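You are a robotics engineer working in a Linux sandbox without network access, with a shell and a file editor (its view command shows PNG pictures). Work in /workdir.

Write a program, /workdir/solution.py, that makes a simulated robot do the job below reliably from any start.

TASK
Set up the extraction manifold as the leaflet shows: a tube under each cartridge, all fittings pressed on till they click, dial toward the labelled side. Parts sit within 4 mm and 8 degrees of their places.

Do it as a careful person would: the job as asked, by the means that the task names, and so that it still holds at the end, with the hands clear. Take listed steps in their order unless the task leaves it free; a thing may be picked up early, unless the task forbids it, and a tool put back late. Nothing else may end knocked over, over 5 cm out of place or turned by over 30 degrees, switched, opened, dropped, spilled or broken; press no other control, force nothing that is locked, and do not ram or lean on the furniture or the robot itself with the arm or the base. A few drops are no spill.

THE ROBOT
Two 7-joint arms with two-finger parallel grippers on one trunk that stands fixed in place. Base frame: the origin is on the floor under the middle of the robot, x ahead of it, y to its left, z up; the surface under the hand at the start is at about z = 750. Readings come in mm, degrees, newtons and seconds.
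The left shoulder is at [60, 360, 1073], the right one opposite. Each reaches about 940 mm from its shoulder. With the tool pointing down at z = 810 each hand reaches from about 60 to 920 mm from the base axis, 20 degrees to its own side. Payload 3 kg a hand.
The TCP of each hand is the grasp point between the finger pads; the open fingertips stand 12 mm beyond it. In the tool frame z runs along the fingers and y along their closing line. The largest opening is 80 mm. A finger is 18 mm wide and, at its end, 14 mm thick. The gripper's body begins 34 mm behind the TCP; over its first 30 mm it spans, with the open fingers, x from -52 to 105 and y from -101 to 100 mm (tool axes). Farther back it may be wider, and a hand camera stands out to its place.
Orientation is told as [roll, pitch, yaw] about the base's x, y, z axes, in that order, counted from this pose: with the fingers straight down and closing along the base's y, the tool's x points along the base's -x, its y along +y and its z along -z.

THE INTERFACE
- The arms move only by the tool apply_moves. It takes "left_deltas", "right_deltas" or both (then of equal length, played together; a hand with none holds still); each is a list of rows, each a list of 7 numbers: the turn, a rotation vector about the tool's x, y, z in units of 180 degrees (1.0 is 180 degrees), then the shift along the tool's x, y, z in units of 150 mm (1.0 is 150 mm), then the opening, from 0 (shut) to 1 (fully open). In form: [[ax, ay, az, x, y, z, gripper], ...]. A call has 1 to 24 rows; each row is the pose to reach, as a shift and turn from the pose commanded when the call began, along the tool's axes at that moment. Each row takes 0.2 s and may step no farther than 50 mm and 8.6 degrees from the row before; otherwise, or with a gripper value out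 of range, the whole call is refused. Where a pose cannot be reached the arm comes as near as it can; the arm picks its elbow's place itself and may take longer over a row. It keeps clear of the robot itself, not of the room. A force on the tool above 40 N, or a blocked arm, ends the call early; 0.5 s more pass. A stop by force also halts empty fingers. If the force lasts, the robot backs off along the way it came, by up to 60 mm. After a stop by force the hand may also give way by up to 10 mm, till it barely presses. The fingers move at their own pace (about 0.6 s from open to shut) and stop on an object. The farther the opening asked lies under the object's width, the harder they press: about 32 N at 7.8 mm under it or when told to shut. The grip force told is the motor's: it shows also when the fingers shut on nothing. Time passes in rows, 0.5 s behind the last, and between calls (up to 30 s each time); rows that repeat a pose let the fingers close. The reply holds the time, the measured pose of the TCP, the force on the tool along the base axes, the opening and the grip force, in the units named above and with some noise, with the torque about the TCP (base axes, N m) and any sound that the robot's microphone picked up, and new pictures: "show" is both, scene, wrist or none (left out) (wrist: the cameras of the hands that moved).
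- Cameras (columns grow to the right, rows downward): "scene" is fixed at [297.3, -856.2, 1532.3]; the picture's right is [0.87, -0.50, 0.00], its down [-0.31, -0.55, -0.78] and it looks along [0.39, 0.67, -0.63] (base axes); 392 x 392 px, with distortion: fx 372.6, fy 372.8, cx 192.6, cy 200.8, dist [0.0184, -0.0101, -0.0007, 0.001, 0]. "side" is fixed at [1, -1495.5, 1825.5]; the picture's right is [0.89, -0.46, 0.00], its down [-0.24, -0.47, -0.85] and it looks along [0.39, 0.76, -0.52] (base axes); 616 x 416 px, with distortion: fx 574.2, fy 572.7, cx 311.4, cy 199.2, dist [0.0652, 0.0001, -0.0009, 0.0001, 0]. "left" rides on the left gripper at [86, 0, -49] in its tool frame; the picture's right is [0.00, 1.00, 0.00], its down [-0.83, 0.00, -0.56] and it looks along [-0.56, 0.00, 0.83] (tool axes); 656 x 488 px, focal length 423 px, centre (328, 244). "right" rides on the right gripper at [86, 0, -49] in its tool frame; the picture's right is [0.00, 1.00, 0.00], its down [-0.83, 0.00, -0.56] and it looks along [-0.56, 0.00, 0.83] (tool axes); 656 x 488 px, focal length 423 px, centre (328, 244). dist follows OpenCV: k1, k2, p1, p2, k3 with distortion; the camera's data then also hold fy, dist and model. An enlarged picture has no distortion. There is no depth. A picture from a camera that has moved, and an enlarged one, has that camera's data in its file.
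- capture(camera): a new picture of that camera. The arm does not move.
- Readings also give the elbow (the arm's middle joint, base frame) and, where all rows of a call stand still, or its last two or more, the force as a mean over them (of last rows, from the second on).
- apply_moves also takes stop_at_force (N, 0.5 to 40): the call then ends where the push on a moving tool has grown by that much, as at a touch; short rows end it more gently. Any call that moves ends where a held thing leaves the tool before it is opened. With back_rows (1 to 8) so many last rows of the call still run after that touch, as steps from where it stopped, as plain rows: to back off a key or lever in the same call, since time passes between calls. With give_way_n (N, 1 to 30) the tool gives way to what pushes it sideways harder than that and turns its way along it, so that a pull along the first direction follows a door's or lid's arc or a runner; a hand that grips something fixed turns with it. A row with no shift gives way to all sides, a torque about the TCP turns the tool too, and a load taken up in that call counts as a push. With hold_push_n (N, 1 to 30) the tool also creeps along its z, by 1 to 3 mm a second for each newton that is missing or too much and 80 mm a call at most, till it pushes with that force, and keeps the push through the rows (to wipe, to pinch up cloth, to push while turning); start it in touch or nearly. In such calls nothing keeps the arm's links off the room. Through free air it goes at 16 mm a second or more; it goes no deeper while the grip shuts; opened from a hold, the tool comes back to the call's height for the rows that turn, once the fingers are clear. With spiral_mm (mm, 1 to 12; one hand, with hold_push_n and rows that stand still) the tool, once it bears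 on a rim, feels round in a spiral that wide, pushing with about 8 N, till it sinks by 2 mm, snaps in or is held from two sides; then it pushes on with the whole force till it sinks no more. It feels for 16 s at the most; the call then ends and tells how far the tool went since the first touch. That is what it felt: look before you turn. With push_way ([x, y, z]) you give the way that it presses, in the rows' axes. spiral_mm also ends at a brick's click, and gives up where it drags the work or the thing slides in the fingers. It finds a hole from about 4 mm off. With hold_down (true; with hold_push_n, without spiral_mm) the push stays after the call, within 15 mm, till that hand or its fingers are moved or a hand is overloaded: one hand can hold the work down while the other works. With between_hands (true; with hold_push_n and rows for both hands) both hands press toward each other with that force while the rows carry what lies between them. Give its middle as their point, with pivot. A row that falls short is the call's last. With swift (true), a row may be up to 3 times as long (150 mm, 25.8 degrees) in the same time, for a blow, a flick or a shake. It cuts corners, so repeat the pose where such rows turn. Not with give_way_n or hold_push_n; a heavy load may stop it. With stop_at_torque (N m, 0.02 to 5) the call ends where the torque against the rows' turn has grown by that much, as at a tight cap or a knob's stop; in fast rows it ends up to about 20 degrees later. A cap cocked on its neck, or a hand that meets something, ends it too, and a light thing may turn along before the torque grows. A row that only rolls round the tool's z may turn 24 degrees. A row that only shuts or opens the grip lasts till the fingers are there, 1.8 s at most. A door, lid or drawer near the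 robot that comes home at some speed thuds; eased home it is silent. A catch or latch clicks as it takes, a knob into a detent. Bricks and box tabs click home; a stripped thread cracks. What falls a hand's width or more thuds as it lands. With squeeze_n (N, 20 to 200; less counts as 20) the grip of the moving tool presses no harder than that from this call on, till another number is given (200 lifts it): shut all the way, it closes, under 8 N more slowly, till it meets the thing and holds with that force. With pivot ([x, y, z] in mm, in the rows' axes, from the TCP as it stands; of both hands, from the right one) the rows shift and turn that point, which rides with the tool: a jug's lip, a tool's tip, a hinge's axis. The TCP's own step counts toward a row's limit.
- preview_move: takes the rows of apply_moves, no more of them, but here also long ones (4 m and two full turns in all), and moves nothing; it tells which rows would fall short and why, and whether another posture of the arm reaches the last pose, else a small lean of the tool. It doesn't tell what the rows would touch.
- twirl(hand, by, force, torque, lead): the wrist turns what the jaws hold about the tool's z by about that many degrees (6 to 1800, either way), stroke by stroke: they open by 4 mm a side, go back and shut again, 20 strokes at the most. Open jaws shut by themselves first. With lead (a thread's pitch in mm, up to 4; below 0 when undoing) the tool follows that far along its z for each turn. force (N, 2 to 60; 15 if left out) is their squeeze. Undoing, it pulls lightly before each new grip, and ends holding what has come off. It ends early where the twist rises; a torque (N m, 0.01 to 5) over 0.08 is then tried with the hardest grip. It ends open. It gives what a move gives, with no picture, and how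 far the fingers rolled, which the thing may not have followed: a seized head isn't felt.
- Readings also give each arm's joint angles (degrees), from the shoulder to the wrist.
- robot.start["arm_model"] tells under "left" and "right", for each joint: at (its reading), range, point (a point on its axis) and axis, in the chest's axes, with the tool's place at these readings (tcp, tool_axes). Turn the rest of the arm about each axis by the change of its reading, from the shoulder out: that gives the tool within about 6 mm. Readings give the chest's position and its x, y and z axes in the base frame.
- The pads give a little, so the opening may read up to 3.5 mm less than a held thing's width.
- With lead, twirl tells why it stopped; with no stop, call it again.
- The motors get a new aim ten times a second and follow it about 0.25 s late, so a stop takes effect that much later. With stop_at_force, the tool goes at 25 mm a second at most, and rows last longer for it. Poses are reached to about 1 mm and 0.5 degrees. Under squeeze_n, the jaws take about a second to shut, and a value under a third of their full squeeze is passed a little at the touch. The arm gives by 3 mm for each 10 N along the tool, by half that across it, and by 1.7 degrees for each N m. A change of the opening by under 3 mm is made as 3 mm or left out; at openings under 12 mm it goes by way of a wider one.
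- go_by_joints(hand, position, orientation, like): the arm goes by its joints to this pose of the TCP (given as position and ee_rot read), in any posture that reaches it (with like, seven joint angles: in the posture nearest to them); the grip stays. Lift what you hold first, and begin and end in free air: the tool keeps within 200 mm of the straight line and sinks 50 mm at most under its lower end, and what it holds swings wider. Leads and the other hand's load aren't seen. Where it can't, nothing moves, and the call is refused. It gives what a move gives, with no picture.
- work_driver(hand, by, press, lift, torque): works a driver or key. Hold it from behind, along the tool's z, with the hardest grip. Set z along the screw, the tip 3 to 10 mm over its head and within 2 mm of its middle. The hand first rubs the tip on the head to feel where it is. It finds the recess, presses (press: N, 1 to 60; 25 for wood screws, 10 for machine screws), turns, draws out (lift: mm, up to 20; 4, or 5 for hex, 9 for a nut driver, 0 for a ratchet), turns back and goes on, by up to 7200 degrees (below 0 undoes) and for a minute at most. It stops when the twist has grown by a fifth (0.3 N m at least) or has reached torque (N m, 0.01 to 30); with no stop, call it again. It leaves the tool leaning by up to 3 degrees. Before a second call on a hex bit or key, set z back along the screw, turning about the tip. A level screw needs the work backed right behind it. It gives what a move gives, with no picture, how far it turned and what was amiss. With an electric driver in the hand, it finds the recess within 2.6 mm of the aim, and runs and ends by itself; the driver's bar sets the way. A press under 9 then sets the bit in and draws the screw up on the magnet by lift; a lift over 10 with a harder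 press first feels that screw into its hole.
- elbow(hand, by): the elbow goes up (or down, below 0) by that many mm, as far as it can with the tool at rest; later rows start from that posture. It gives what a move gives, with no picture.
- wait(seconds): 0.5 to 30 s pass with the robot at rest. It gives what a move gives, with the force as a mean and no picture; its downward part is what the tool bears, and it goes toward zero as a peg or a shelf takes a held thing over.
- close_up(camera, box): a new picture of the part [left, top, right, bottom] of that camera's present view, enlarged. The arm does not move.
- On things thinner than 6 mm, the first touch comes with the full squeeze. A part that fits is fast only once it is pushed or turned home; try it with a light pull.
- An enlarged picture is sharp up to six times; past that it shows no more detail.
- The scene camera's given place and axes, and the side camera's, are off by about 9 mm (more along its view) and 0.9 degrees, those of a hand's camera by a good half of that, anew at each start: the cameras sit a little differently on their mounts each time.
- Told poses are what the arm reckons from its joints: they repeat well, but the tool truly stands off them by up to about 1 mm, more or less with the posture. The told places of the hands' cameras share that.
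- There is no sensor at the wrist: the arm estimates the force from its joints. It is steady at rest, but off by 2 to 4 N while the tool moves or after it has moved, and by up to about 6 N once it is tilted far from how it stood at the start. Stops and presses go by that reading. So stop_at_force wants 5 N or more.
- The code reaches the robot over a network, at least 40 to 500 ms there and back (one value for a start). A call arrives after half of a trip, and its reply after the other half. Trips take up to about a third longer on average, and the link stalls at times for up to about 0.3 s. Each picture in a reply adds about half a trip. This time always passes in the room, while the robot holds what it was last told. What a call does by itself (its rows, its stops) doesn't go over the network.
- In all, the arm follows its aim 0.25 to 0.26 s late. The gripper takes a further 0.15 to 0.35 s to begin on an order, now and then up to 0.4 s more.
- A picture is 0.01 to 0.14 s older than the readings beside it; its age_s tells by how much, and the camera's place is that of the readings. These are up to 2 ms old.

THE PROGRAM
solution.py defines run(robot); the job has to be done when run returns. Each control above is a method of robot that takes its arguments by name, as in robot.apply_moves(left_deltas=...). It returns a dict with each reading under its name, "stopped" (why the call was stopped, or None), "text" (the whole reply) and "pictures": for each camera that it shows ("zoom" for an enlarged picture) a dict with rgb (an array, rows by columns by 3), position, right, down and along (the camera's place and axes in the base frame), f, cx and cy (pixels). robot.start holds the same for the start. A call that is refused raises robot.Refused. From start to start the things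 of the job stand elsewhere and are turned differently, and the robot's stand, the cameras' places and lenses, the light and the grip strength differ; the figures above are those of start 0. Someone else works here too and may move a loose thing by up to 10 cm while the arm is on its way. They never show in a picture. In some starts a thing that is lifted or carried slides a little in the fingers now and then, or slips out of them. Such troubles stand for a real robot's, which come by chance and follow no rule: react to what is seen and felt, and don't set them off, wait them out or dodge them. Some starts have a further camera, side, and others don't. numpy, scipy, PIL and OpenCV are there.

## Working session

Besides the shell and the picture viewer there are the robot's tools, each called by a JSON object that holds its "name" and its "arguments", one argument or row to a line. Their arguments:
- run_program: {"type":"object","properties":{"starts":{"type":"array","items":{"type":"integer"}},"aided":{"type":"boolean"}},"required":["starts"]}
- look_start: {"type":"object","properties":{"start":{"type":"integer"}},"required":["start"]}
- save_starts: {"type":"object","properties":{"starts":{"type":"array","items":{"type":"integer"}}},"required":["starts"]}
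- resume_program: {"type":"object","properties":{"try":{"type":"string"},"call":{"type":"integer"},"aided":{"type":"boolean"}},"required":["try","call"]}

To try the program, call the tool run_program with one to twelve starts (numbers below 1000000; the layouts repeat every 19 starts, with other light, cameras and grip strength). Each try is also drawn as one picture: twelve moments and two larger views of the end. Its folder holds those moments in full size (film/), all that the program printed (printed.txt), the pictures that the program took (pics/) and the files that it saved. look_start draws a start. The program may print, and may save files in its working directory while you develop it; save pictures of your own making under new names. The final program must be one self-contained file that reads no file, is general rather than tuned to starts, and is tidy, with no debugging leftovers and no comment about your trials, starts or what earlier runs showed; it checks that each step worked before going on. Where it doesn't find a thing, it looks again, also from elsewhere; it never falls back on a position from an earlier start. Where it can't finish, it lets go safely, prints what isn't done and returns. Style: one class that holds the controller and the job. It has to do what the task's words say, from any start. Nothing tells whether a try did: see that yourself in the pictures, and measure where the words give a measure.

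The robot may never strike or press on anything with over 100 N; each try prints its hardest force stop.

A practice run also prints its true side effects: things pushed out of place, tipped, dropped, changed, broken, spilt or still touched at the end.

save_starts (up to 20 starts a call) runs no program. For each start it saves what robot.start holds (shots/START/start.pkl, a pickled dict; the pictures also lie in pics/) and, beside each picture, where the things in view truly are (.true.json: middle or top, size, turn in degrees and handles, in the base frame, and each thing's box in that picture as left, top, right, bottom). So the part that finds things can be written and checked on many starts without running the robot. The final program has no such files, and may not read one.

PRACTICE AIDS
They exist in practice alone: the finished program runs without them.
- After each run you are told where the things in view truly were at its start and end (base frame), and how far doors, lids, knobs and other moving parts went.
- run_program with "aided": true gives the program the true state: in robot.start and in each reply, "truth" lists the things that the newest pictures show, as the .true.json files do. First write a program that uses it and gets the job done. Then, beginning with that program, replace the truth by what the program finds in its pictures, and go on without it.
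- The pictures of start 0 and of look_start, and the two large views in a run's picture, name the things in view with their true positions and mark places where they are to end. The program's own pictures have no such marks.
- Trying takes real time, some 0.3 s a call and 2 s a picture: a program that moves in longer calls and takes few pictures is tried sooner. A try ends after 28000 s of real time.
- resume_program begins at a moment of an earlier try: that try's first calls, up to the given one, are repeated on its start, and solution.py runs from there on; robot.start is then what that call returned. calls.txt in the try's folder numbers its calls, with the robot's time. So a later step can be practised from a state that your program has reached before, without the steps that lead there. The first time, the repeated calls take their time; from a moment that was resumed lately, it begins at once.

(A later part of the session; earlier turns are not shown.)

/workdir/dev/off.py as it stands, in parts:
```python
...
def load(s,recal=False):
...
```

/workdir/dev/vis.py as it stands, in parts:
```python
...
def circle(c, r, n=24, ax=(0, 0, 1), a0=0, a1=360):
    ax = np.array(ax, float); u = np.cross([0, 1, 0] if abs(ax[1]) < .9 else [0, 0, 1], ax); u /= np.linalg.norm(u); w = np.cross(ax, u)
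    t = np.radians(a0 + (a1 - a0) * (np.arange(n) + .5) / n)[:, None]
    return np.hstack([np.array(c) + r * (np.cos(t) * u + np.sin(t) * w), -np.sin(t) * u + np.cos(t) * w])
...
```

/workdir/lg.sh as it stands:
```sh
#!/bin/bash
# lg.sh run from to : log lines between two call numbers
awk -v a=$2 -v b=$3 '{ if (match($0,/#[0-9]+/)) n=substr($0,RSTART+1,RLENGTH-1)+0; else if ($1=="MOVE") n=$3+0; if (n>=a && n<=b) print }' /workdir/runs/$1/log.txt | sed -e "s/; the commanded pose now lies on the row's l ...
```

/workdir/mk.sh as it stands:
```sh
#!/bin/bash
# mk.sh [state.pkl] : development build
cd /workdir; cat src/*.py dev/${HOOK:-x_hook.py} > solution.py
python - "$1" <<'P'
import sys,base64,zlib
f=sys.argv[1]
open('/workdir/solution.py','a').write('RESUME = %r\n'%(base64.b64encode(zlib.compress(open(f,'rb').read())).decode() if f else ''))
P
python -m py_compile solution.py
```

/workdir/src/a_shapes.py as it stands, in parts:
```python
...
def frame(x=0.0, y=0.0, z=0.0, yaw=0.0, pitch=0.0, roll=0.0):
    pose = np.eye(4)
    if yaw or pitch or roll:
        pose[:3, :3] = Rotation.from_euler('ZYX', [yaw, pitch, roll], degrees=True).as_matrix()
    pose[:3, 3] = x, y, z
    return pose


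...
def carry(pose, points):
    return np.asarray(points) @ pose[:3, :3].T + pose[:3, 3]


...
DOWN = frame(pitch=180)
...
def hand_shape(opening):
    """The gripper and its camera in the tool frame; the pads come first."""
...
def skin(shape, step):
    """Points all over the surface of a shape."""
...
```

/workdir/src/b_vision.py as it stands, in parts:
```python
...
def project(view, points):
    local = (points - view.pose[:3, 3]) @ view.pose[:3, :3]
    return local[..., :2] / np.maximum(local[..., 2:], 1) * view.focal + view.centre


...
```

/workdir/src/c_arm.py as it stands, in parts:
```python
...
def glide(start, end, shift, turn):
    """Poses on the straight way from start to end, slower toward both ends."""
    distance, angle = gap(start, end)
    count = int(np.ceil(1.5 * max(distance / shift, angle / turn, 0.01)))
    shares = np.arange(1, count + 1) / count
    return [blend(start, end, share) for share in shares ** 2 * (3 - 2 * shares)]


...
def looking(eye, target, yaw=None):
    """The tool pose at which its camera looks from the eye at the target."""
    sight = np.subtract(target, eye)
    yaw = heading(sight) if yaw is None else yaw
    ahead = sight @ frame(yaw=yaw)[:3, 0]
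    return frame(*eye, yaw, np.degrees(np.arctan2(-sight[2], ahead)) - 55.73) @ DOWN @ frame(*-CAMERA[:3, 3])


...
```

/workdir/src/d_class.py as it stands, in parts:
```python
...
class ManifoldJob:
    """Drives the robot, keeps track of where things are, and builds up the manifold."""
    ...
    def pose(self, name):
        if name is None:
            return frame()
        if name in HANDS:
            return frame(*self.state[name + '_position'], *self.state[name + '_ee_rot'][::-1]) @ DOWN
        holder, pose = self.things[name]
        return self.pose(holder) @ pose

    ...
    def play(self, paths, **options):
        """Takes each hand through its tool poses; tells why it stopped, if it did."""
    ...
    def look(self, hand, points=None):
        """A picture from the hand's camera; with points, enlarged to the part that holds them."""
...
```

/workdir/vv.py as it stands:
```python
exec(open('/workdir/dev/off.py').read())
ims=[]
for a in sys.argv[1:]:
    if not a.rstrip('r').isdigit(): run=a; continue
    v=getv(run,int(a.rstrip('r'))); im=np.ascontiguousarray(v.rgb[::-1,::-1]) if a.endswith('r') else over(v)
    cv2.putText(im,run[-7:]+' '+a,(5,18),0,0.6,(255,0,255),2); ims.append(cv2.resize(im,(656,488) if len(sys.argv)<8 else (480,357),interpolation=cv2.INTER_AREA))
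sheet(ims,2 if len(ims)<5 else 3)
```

View /workdir/v.png

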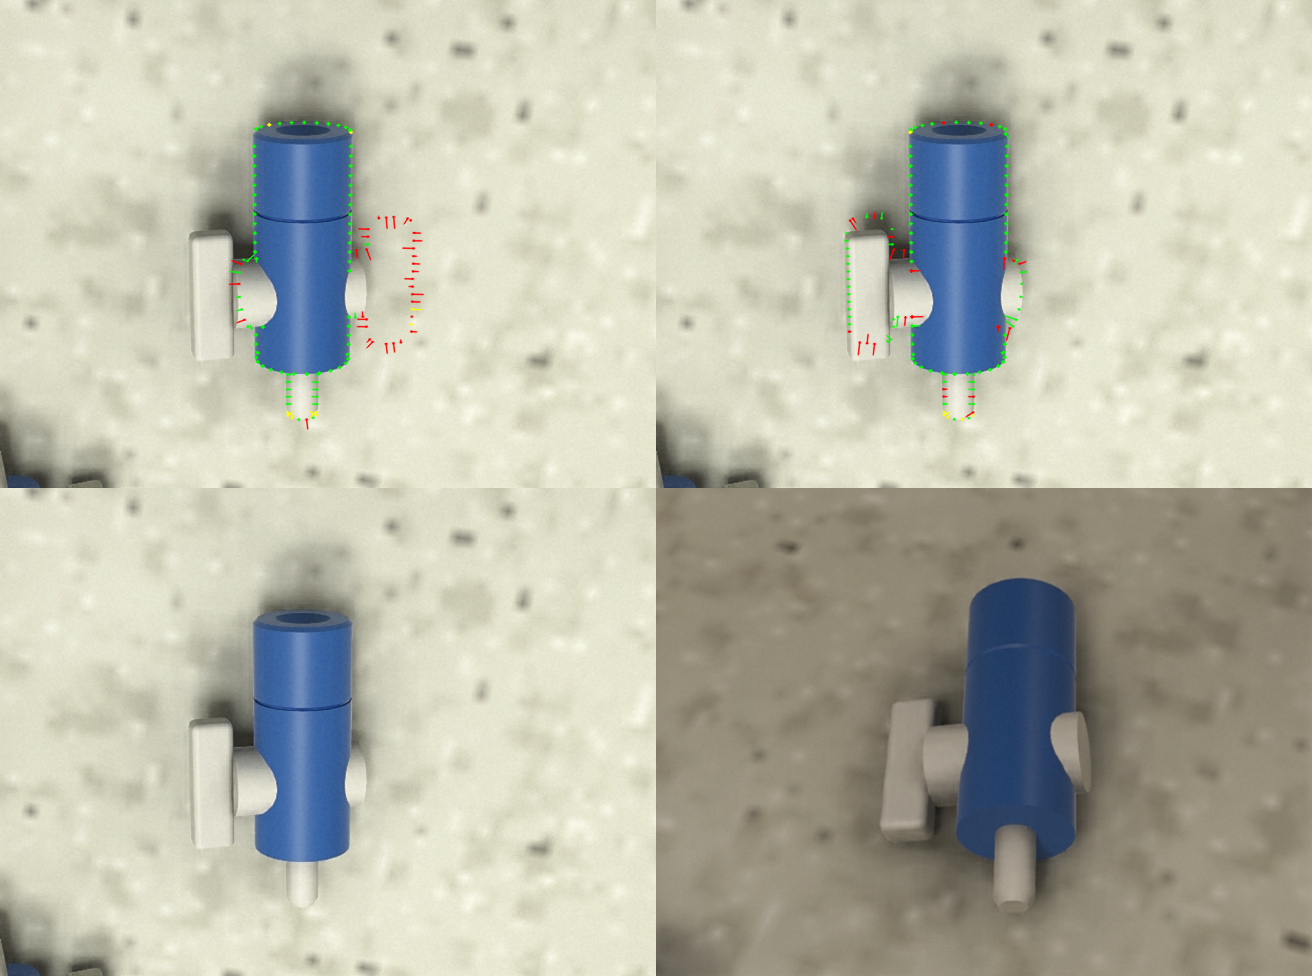

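```bash
cd /workdir && ./lg.sh 017_start10 0 560 | grep -E "MOVE|found|TROUBLE|spiral" | cut -c1-140; ./lg.sh 017_start10 95 107; ./lg.sh 017_start10 208 226 | grep -v "#20[0-9]"
```

```text
 found {'tube': 5, 'cartridge': 5, 'stopcock': 5, 'plug': 1, 'gauge': 1, 'rack': 1, 'tank': 1, 'lid': 1, 'carrier': 1}
MOVE call 16 t28 step 0: stopcock 4 right 3/-20>-127/-20 to rack [-66.5 62.9 6. ] cost 3.4 
TROUBLE step 0 call 20 the stopcock is not where it should be
 found {'tube': 5, 'cartridge': 5, 'stopcock': 5, 'plug': 1, 'gauge': 1, 'rack': 1, 'tank': 1, 'lid': 1, 'carrier': 1}
MOVE call 37 t62 step 0: stopcock 4 right -8/-20>-118/-20 to rack [-69.6 64.8 6. ] cost 3.0 
MOVE call 48 t82 step 0: stopcock 4 right -117/-20>-117/-9 to rack [-69.2 64.6 6. ] cost 1.5 
MOVE call 54 t91 step 0: tube 5 left -60/0>-90/-0 to rack [134.5 -35.8 2.5] cost 17.7 [-42. 0. 0.]
MOVE call 77 t132 step 0: tube 5 left 93/1r16>-120/0 to rack [124.7 -41.4 2.5] cost 13.9 [-49.3 -13.2 0. ]
MOVE call 92 t158 step 0: tube 5 left 89/-0r15>-90/1 to rack [111.7 -54.1 2.5] cost 16.5 [-56.6 -15.2 0. ]
TROUBLE step 0 call 107 the cartridge is out of sight
 found {'tube': 5, 'cartridge': 5, 'stopcock': 5, 'plug': 1, 'gauge': 1, 'rack': 1, 'tank': 1, 'lid': 1, 'carrier': 0}
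MOVE call 137 t239 step 0: tube 5 left -60/-0>-60/-0 to rack [ 76.9 -65.2 2.5] cost 21.2 [-55.6 -32.1 0. ]
MOVE call 155 t274 step 0: tube 5 left 84/-2r13>-60/0 to rack [ 91.7 -58. 2.5] cost 14.2 [-41.1 -23.7 0. ]
MOVE call 165 t293 step 0: tube 5 left -0/15>-90/-1 to rack [ 67. -59.3 2.5] cost 9.7 [-46.1 -26.6 0. ]
MOVE call 173 t308 step 0: tube 5 left 0/16>-60/-1 to rack [134.3 210. 4. ] cost 2.1 
MOVE call 181 t321 step 0: cartridge 5 left -81/-20>-61/-20 to rack [-106.4 -222.9 7.2] cost 4.6 
MOVE call 188 t334 step 0: cartridge 5 left -61/-20>-61/-22 to rack [-106.2 -222.9 7.2] cost 2.2 
TROUBLE step 0 call 194 no carrier is to be seen
 found {'tube': 5, 'cartridge': 5, 'stopcock': 5, 'plug': 1, 'gauge': 1, 'rack': 1, 'tank': 1, 'lid': 1, 'carrier': 1}
MOVE call 213 t375 step 0: carrier right 5/0>9/0 to tank [0. 0. 8.] cost 0.3 
TROUBLE step 0 call 224 the right arm was stopped on its way: stopped in row 5: the held thing left the tool; the command
 found {'tube': 5, 'cartridge': 5, 'stopcock': 5, 'plug': 1, 'gauge': 1, 'rack': 1, 'tank': 1, 'lid': 1, 'carrier': 1}
MOVE call 244 t425 step 0: carrier right 4/0>-171/-0 to tank [0. 0. 8.] cost 0.3 
 #259 t463 r n4 {'hold_push_n': 8, 'spiral_mm': 4} p[ 672.4 -265.8 958.2] F[1. 5.7 4. ] o13.9 g30 {'the right tool went since the first touc
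TROUBLE step 0 call 266 the carrier is not where it should be
 #95 t167 l n5 p[ 673.8 -120.3 862.5] F[ 2.4 0.6 -0.7] o15.4 g30 
 fit v96 tube 0.75 d[-0.2 0. -0.6] r[-0. 0.1 -0. ]
 #97 t169 l n4 {F6} p[ 673.7 -120.2 843.6] F[-1.6 -1.4 0.5] o15.4 g30 
 #98 t172 l n11 {F6} p[ 617.4 -136.3 844.6] F[ 0.9 -1.5 0.1] o15.4 g30 
 #99 t173 l n1 p[ 621.5 -135. 844.4] F[ 0.6 -0.5 -1.1] o15.4 g30 
 #100 t175 l n4 p[ 621.3 -134.8 889. ] F[ 0.5 1. -1. ] o15.4 g30 
 #101 t176 l n4 sw p[ 621. -134.7 989.3] F[ 1.3 -0.9 -0.6] o15.4 g29 
 #102 t181 l go_by n0 p[ 578.4 -167.7 971.2] F[ 0.1 -0.1 -1.3] o15.4 g30 
 #103 t182 l n24 p[ 580.2 -165.3 970.2] F[ 1. -1.3 -0.4] o15.4 g30 
 #104 t183 l n3 p[ 579. -164.4 988.1] F[-0.7 0.9 -1.9] o15.4 g30 
 #105 t185 l go_by n0 p[ 578. -167. 971.2] F[ 1.3 -0.6 0. ] o15.4 g30 
 #106 t187 l n23 p[ 580.5 -164.5 970.5] F[ 0.4 -1.9 -2. ] o15.4 g29 
TROUBLE step 0 call 107 the cartridge is out of sight
 #211 t371 r n2 sw p[ 475.8 -279.2 952.4] F[-0.2 -0.5 0.5] o80.1 g0 
 #212 t374 r go_by n0 p[ 330. -519.4 1099.5] F[ 1.1 -0.2 -0.7] o80.1 g0 
 #213 t375 r n1 p[ 330.4 -520.3 1100.6] F[ 1.1 0.1 -0.8] o80.1 g0 
 found {'tube': 5, 'cartridge': 5, 'stopcock': 5, 'plug': 1, 'gauge': 1, 'rack': 1, 'tank': 1, 'lid': 1, 'carrier': 1}
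MOVE call 213 t375 step 0: carrier right 5/0>9/0 to tank [0. 0. 8.] cost 0.3 
 #214 t378 l n13 sw p[ 332.1 481. 1100.7] F[ 2.3 1.1 -0.9] o80.1 g0 
 #215 t382 r n12 sw p[ 558.4 -212.8 898. ] F[ 0.4 -0.1 1.7] o23.8 g0 
 fit v216 tank 0.75 d[ 0.4 0.3 -0. ] r[-0. -0. 0.2]
 #217 t383 r n2 sw p[ 558.3 -213. 897.9] F[ 0.3 -0.1 1.9] o23.8 g0 
 #218 t385 r go_by n0 p[ 585.1 -567.1 904. ] F[ 0.5 -0.9 1.1] o23.8 g0 
 #219 t386 r n1 p[ 585.8 -566.9 904. ] F[ 0.4 -0.3 1.1] o23.8 g0 
 fit v220 carrier 0.81 d[-0.1 0. -0. ] r[-0. -0. 0.]
 #221 t387 r n3 p[ 586.1 -567.7 869.8] F[ 1.4 -0.4 1.2] o23.8 g0 
 #222 t389 r n5 {F10} p[ 585.5 -567.7 843.4] F[2.3 0.2 0.8] o23.8 g0 
 #223 t390 r n1 p[ 585.4 -567.7 843.5] F[2.2 0.3 0.9] o13.9 g30 
 #224 t392 r n14 sw p[ 584.7 -567.6 980.2] F[ 3.1 -0.1 1.6] o0.0 g24 stopped in row 5: the held thing left the tool 
TROUBLE step 0 call 224 the right arm was stopped on its way: stopped in row 5: the held thing left the tool; the command
 #225 t393 r n1 p[ 585. -567.4 980.5] F[3.1 0. 1.6] o0.0 g23 
 #226 t396 r n11 sw p[ 329.6 -520.3 1098.9] F[-0.3 0.6 0.4] o0.0 g24 
```

View /workdir/runs/017_start10/film.png

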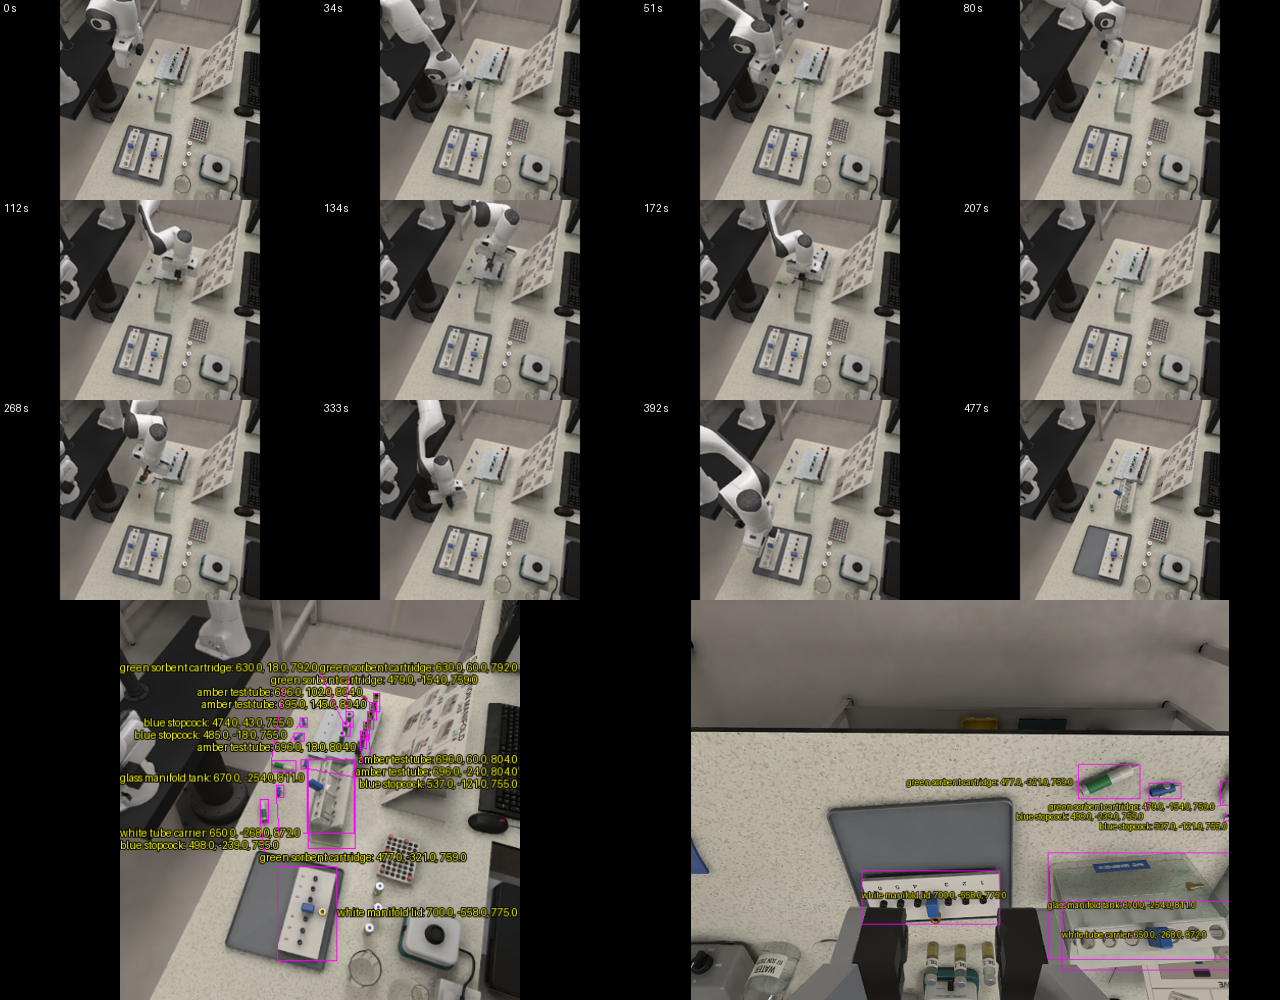

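```bash
cd /workdir && export OMP_NUM_THREADS=1 OPENBLAS_NUM_THREADS=1; ./lg.sh 017_start10 244 266; ls runs/017_start10/v2[456]*.jpg; python vv.py 017_start10 $(ls runs/017_start10/v2[456]*.jpg | sed 's/.*v//; s/.jpg//' | head -6)
```

```text
 #244 t425 l n1 p[ 330.1 480.1 1099.9] F[ 1.7 -1. 0.3] o80.1 g0 
 found {'tube': 5, 'cartridge': 5, 'stopcock': 5, 'plug': 1, 'gauge': 1, 'rack': 1, 'tank': 1, 'lid': 1, 'carrier': 1}
MOVE call 244 t425 step 0: carrier right 4/0>-171/-0 to tank [0. 0. 8.] cost 0.3 
 #245 t426 r n2 sw p[ 470.7 -253.1 969.6] F[0.8 0.2 1. ] o23.5 g0 
 #246 t429 r go_by n0 p[ 560.4 -213.2 899.4] F[ 1.2 -1.4 0.4] o23.5 g0 
 #247 t430 r n1 p[ 559.1 -212.6 900.2] F[ 1. -0.3 -0.4] o23.5 g0 
 fit v248 tank 0.76 d[0.6 0.3 0. ] r[ 0. -0. 0.2]
 #249 t433 r n11 sw p[ 584.3 -568. 903.6] F[ 0.5 -0.3 1.2] o23.5 g0 
 fit v250 carrier 0.78 d[-0.1 0.6 -0. ] r[ 0. -0. -0.]
 #251 t434 r n3 p[ 584.3 -565.3 868.7] F[-0.4 -1. 1.3] o23.5 g0 
 #252 t436 r n5 {F10} p[ 584.3 -566.4 844.7] F[-0.7 0. 1.3] o23.5 g0 
 #253 t437 r n1 p[ 584.4 -566.3 844.8] F[-0.6 -0.2 1.3] o13.9 g30 
 #254 t443 r n22 sw p[ 669.4 -267.6 979.9] F[-0.8 -1.5 -0.9] o13.9 g30 
 fit v255 carrier 0.81 d[-0.4 -0.2 -0.8] r[-0. 0.3 -0. ]
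 #256 t444 r n2 p[ 668.7 -267.3 967.1] F[ 0.8 0.7 -0.4] o13.9 g30 
 fit v257 carrier 0.79 d[ 0.3 -0.1 -0.1] r[ 0. -0.2 0. ]
 #258 t446 r n23 {F8} p[ 669.7 -266.7 962.1] F[ 1.4 -0.5 1.7] o13.9 g30 stopped in row 6: FORCE 
 #259 t463 r n4 {'hold_push_n': 8, 'spiral_mm': 4} p[ 672.4 -265.8 958.2] F[1. 5.7 4. ] o13.9 g30 {'the right tool went since the first touch': [2.8, 0.9, -3.7]}
 #260 t464 r n21 {F8} p[ 672.2 -265.8 958.1] F[-0.1 0.2 0.3] o13.9 g29 stopped in row 4: FORCE 
 #261 t466 r n1 p[ 672.2 -265.8 958.1] F[ 0.3 -0.2 -0.2] o24.9 g0 
 #262 t467 r n4 p[ 672.7 -266.1 1003.3] F[1.5 0.8 1. ] o24.9 g0 
 fit v263 carrier 0.06 d[-0. -0.3 0. ] r[ 0. -0. 2.1]
 #264 t472 r n21 sw p[ 624.6 -267. 898.5] F[-0.5 0. -0.1] o24.9 g0 
 fit v266 carrier 0.12 d[-2. -2.1 0. ] r[ 0. 0. -1.3]
TROUBLE step 0 call 266 the carrier is not where it should be
runs/017_start10/v248.jpg
runs/017_start10/v250.jpg
runs/017_start10/v255.jpg
runs/017_start10/v257.jpg
runs/017_start10/v263.jpg
runs/017_start10/v266.jpg
```

View /workdir/v.png

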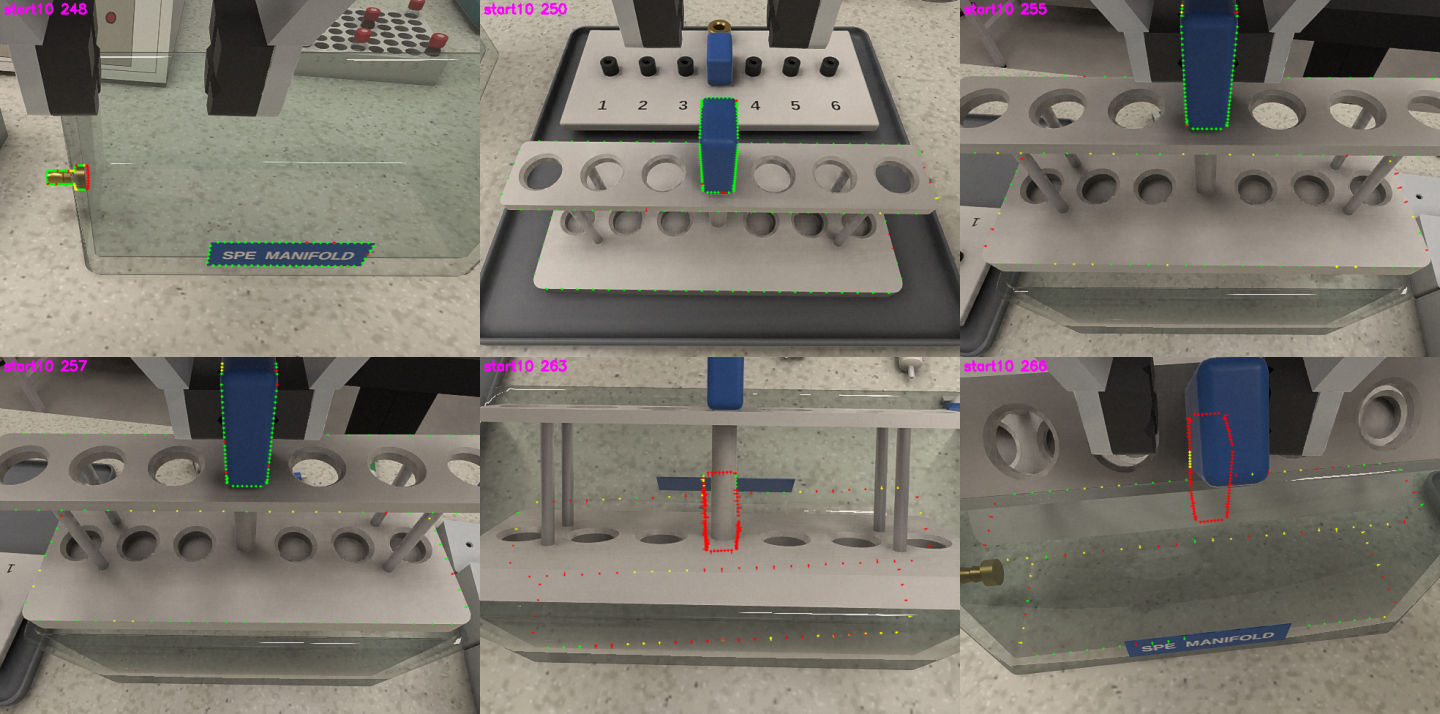

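```bash
cd /workdir && ./lg.sh 017_start14 0 560 | grep -E "MOVE|found|TROUBLE|spiral|FORCE" | cut -c1-140; ./lg.sh 017_start0 0 560 | grep -E "MOVE|found|TROUBLE|spiral" | cut -c1-120 | head -24; ./lg.sh 017_start0 424 430
```

```text
 found {'tube': 5, 'cartridge': 5, 'stopcock': 5, 'plug': 1, 'gauge': 1, 'rack': 1, 'tank': 1, 'lid': 1, 'carrier': 1}
MOVE call 16 t28 step 0: stopcock 1 right 109/-0>89/0 to rack [-79.6 22.4 6. ] cost 1.7 
MOVE call 25 t43 step 0: stopcock 1 right 89/-0>159/68r6 to rack [0. 0. 5.] cost 1.0 
 #32 t55 r n3 {F8} p[656.6 39.7 797.8] F[ 0.4 -0.5 0.6] o10.7 g34 stopped in row 2: FORCE 
 #33 t63 r n4 {'hold_push_n': 8, 'spiral_mm': 4} p[658.7 42.2 790. ] F[-1.1 0.3 -0.8] o10.9 g35 stopped in row 4: it sank and bears again, o
 #34 t64 r n2 {F8} p[659.7 41.7 787.9] F[-0.3 -0.1 0.2] o10.9 g34 stopped in row 2: FORCE 
TROUBLE step 0 call 37 the stopcock is not where it should be
 found {'tube': 5, 'cartridge': 5, 'stopcock': 4, 'plug': 1, 'gauge': 1, 'rack': 1, 'tank': 1, 'lid': 1, 'carrier': 1}
MOVE call 56 t97 step 0: stopcock 2 right 134/20>74/19 to rack [-73.8 21.5 6. ] cost 1.3 
MOVE call 65 t113 step 0: stopcock 2 right 74/19>134/58r-3 to rack [0. 0. 5.] cost 0.4 
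MOVE call 69 t120 step 0: stopcock 2 right 133/58r-3>154/26 to rack [0. 0. 5.] cost 0.2 
MOVE call 71 t126 step 0: stopcock 2 right 154/26>135/58 to rack [0. 0. 5.] cost 0.3 
 #76 t136 r n3 {F8} p[660. 38.7 796.1] F[0.6 1.4 2.2] o10.6 g35 stopped in row 3: FORCE 
 #77 t154 r n4 {'hold_push_n': 8, 'spiral_mm': 4} p[658.5 41.7 788.4] F[1.2 1.9 7.1] o10.6 g35 {'the right tool went since the first touch':
MOVE call 83 t159 step 0: tube 5 left -59/-16>-60/-16 to rack [136.8 -35.2 2.5] cost 18.6 [-42. 0. 0.]
TROUBLE step 0 call 101 the cartridge is out of sight
 found {'tube': 3, 'cartridge': 2, 'stopcock': 3, 'plug': 1, 'gauge': 1, 'rack': 1, 'tank': 1, 'lid': 1, 'carrier': 1}
MOVE call 129 t236 step 0: tube 3 left -59/-8>-90/-8 to rack [105. -29.5 2.5] cost 15.1 [-52.2 -14. 0. ]
MOVE call 142 t261 step 0: tube 3 left 0/16>-59/-8 to rack [ 87.6 -54.3 2.5] cost 9.7 [-48.9 -13.1 0. ]
MOVE call 150 t276 step 0: tube 3 left -0/16>-59/-8 to rack [134.3 126. 4. ] cost 1.3 
MOVE call 158 t289 step 0: cartridge 2 left 1/-20>-119/-22 to rack [-53.7 -42.9 7.2] cost 3.3 
MOVE call 171 t312 step 0: tank right 88/-0>88/-0 to rack [ 72.9 -206.4 0. ] cost 0.3 
MOVE call 181 t336 step 0: carrier right 22/0>-2/0 to tank [0. 0. 8.] cost 0.1 
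MOVE call 198 t364 step 1: tube 1 left -90/-17>-92/-16 to carrier [ 0. 81. 4.] cost 2.0 
MOVE call 212 t388 step 2: tube 2 left -74/-26>-92/-25 to carrier [ 0. 53. 4.] cost 2.0 
MOVE call 225 t409 step 3: tube 3 left -60/-0>-90/0 to rack [134.3 42. 4. ] cost 0.7 
MOVE call 238 t429 step 3: tube 3 right 61/-24>88/-25 to carrier [ 0. 25. 4.] cost 2.5 
TROUBLE step 4 call 253 no tube is to be seen
 found {'tube': 3, 'cartridge': 2, 'stopcock': 3, 'plug': 1, 'gauge': 0, 'rack': 1, 'tank': 1, 'lid': 1, 'carrier': 1}
TROUBLE step 4 call 267 no tube is to be seen
 found {'tube': 4, 'cartridge': 2, 'stopcock': 3, 'plug': 1, 'gauge': 0, 'rack': 1, 'tank': 1, 'lid': 1, 'carrier': 1}
MOVE call 285 t524 step 4: tube 4 left -59/-0>-60/0 to rack [134.3 42. 4. ] cost 0.9 
MOVE call 301 t550 step 4: tube 4 right 45/-25>88/-25 to carrier [ 0. -25. 4.] cost 2.0 
TROUBLE step 5 call 318 no tube is to be seen
 found {'tube': 4, 'cartridge': 2, 'stopcock': 3, 'plug': 1, 'gauge': 1, 'rack': 1, 'tank': 1, 'lid': 1, 'carrier': 1}
TROUBLE step 5 call 332 no tube is to be seen
 found {'tube': 5, 'cartridge': 5, 'stopcock': 5, 'plug': 1, 'gauge': 1, 'rack': 1, 'tank': 1, 'lid': 1, 'carrier': 1}
MOVE call 16 t27 step 0: stopcock 3 right -13/-0>137/0 to rack [-64.8 -28.6 6. ] cost 2.6 
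MOVE call 29 t48 step 0: stopcock 4 right 17/-0>77/-0 to rack [-85.1 203.2 6. ] cost 1.5 
TROUBLE step 0 call 33 the stopcock is not where it should be
 found {'tube': 5, 'cartridge': 5, 'stopcock': 5, 'plug': 1, 'gauge': 1, 'rack': 1, 'tank': 1, 'lid': 1, 'carrier': 1}
MOVE call 50 t85 step 0: stopcock 5 right 14/-20>64/-20 to rack [-89.8 249.9 6. ] cost 3.2 
MOVE call 59 t100 step 0: stopcock 5 right 63/-20>63/-24 to rack [-89.5 249.7 6. ] cost 1.4 
MOVE call 66 t109 step 0: plug 1 right 39/-20>129/-20 to rack [ -69.4 -148.1 6. ] cost 2.8 
MOVE call 68 t114 step 0: plug 1 left -141/50>-30/-40 to rack [0. 0. 5.] cost 1.6 
MOVE call 71 t123 step 0: plug 1 left -141/20>9/20 to rack [-63.4 -87.4 6. ] cost 2.7 
MOVE call 85 t143 step 0: tank right 86/-0>86/-0 to rack [ 83.2 -188.2 -0.1] cost 0.3 
MOVE call 95 t164 step 0: carrier right -3/0>-4/0 to tank [0. 0. 8.] cost 0.1 
MOVE call 112 t192 step 1: tube 1 right 60/-16>86/-16 to carrier [ 0. 81. 4.] cost 1.5 
MOVE call 121 t204 step 1: tube 1 right 86/-16>86/-17 to carrier [ 0. 81. 4.] cost 0.5 
MOVE call 130 t216 step 2: tube 2 right 45/-25>86/-25 to carrier [ 0. 53. 4.] cost 1.8 
MOVE call 143 t236 step 3: tube 3 left -60/-8>-75/-8 to rack [134.3 42. 4. ] cost 1.4 
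MOVE call 160 t262 step 3: tube 3 right 60/-16>86/-16 to carrier [ 0. 25. 4.] cost 1.7 
MOVE call 175 t288 step 4: tube 4 left -60/-8>-75/-8 to rack [134.3 42. 4. ] cost 1.4 
MOVE call 191 t313 step 4: tube 4 right 60/-16>86/-16 to carrier [ 0. -25. 4.] cost 1.7 
MOVE call 206 t339 step 5: tube 5 left -60/-8>-75/-8 to rack [134.3 42. 4. ] cost 1.4 
MOVE call 223 t365 step 5: tube 5 right 60/-16>86/-16 to carrier [ 0. -53. 4.] cost 1.7 
MOVE call 237 t390 step 6: gauge 1 left 179/0r30>-90/0r30 to rack [134.3 2. 34. ] cost 13.4 
MOVE call 255 t427 step 6: gauge 1 right 89/8r-16>-152/8r-15 to rack [134.3 2. 34. ] cost 4.2 
MOVE call 271 t464 step 6: lid right -4/0>-4/0 to tank [ 0. 0. 113.] cost 0.1 
 #425 t709 r n3 p[663.5 -17.5 818.9] F[-0.1 -0.3 0.3] o21.6 g0 
 #426 t711 r n5 {F10} p[663.5 -17.9 793.8] F[0.6 0.1 0.2] o21.6 g0 
 #427 t712 r n1 p[664. -17.5 794.1] F[-0.2 1.2 0.9] o11.0 g32 
 #428 t718 r n23 sw p[ 742.8 -229.3 946.9] F[0.7 0.3 0.5] o0.0 g25 stopped in row 23: the held thing left the tool 
TROUBLE step 10 call 428 the right arm was stopped on its way: stopped in row 23: the held thing left the tool; the comman
 #429 t718 r n1 p[ 742.6 -229.4 947. ] F[-0.5 1. 0.8] o0.0 g25 
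 #430 t722 r n16 sw p[ 330.3 -519.5 1100.1] F[1.5 0.2 0.4] o0.0 g25 
```

```bash
cd /workdir && cat > dev/x_pic.py <<'E'

import pickle
def run(robot):
    job = ManifoldJob(robot)
    job.opening['right'] = 22
    job.play({'right': glide(job.pose('right'), frame(480, -130, 1000) @ DOWN, 40, 6),
              'left': glide(job.pose('left'), looking((450, 110, 1080), (440, -130, 1040)), 40, 6)})
    v = job.look('left')
    pickle.dump((v, job.pose('right')), open('hand.pkl', 'wb'))
E
HOOK=x_pic.py ./mk.sh
```

```text
(no output)
```

{"name": "run_program", "arguments": {
  "starts": [0]
}}

```text
start 0: the program ran to its end; ended at 7 s after 3 calls; force stops 0; side effects: none; picture: runs/018_start0/film.png
truly, at the start (base frame, mm): glass manifold tank middle [772.0, -186.0, 811.0], turned -94.0 degrees; white tube carrier middle [681.0, -486.0, 805.0], turned -93.0 degrees; white manifold lid middle [796.0, -493.0, 775.0], turned -93.0 degrees; amber test tube middle [796.0, 194.0, 804.0], turned -90.0 degrees; amber test tube middle [796.0, 152.0, 804.0], turned -90.0 degrees; amber test tube middle [796.0, 110.0, 804.0], turned -90.0 degrees; amber test tube middle [796.0, 68.0, 804.0], turned -90.0 degrees; amber test tube middle [796.0, 26.0, 804.0], turned -90.0 degrees; blue stopcock middle [662.0, 274.0, 755.0], turned 30.0 degrees; green sorbent cartridge middle [587.0, -226.0, 759.0], turned -54.0 degrees; blue stopcock middle [595.0, 26.0, 755.0], turned -19.0 degrees; green sorbent cartridge middle [587.0, 83.0, 759.0], turned -179.0 degrees; blue stopcock middle [622.0, 159.0, 755.0], turned 12.0 degrees; green sorbent cartridge middle [730.0, 110.0, 792.0], turned -90.0 degrees; blue stopcock middle [637.0, -125.0, 755.0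], turned 107.0 degrees; green sorbent cartridge middle [730.0, 68.0, 792.0], turned -90.0 degrees
truly, at the end (base frame, mm): glass manifold tank middle [772.0, -186.0, 811.0], turned -94.0 degrees; white tube carrier middle [681.0, -486.0, 805.0], turned -93.0 degrees; white manifold lid middle [796.0, -493.0, 775.0], turned -93.0 degrees; amber test tube middle [796.0, 194.0, 804.0], turned -90.0 degrees; amber test tube middle [796.0, 152.0, 804.0], turned -90.0 degrees; amber test tube middle [796.0, 110.0, 804.0], turned -90.0 degrees; amber test tube middle [796.0, 68.0, 804.0], turned -90.0 degrees; amber test tube middle [796.0, 26.0, 804.0], turned -90.0 degrees; blue stopcock middle [662.0, 274.0, 755.0], turned 30.0 degrees; green sorbent cartridge middle [587.0, -226.0, 759.0], turned -54.0 degrees; blue stopcock middle [595.0, 26.0, 755.0], turned -19.0 degrees; green sorbent cartridge middle [587.0, 83.0, 759.0], turned -179.0 degrees; blue stopcock middle [622.0, 159.0, 755.0], turned 12.0 degrees; green sorbent cartridge middle [730.0, 110.0, 792.0], turned -90.0 degrees; blue stopcock middle [637.0, -125.0, 755.0], turned 107.0 degrees; green sorbent cartridge middle [730.0, 68.0, 792.0], turned -90.0 degrees
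```

```bash
cd /workdir && export OMP_NUM_THREADS=1; cat > t51.py <<'E'
exec(open('/workdir/dev/off.py').read())
v,T=pickle.load(open('runs/018_start0/hand.pkl','rb'))
im=cv2.resize(v.rgb,None,fx=2,fy=2,interpolation=cv2.INTER_CUBIC)
for x in range(-60,121,20):
  for z in range(-140,21,20):
    u=project(v,carry(T,(x,0,z)))*2+.5
    cv2.circle(im,tuple(np.round(u).astype(int).tolist()),3 if (x%100 or z%100) else 6,(255,0,0),-1)
for u in project(v,carry(T,skin(hand_shape(22)[-1:],4)))*2+.5: cv2.circle(im,tuple(np.round(u).astype(int).tolist()),1,(0,255,0),-1)
Image.fromarray(im[::-1,::-1]).save('v.png')
E
python t51.py
```

```text
(no output)
```

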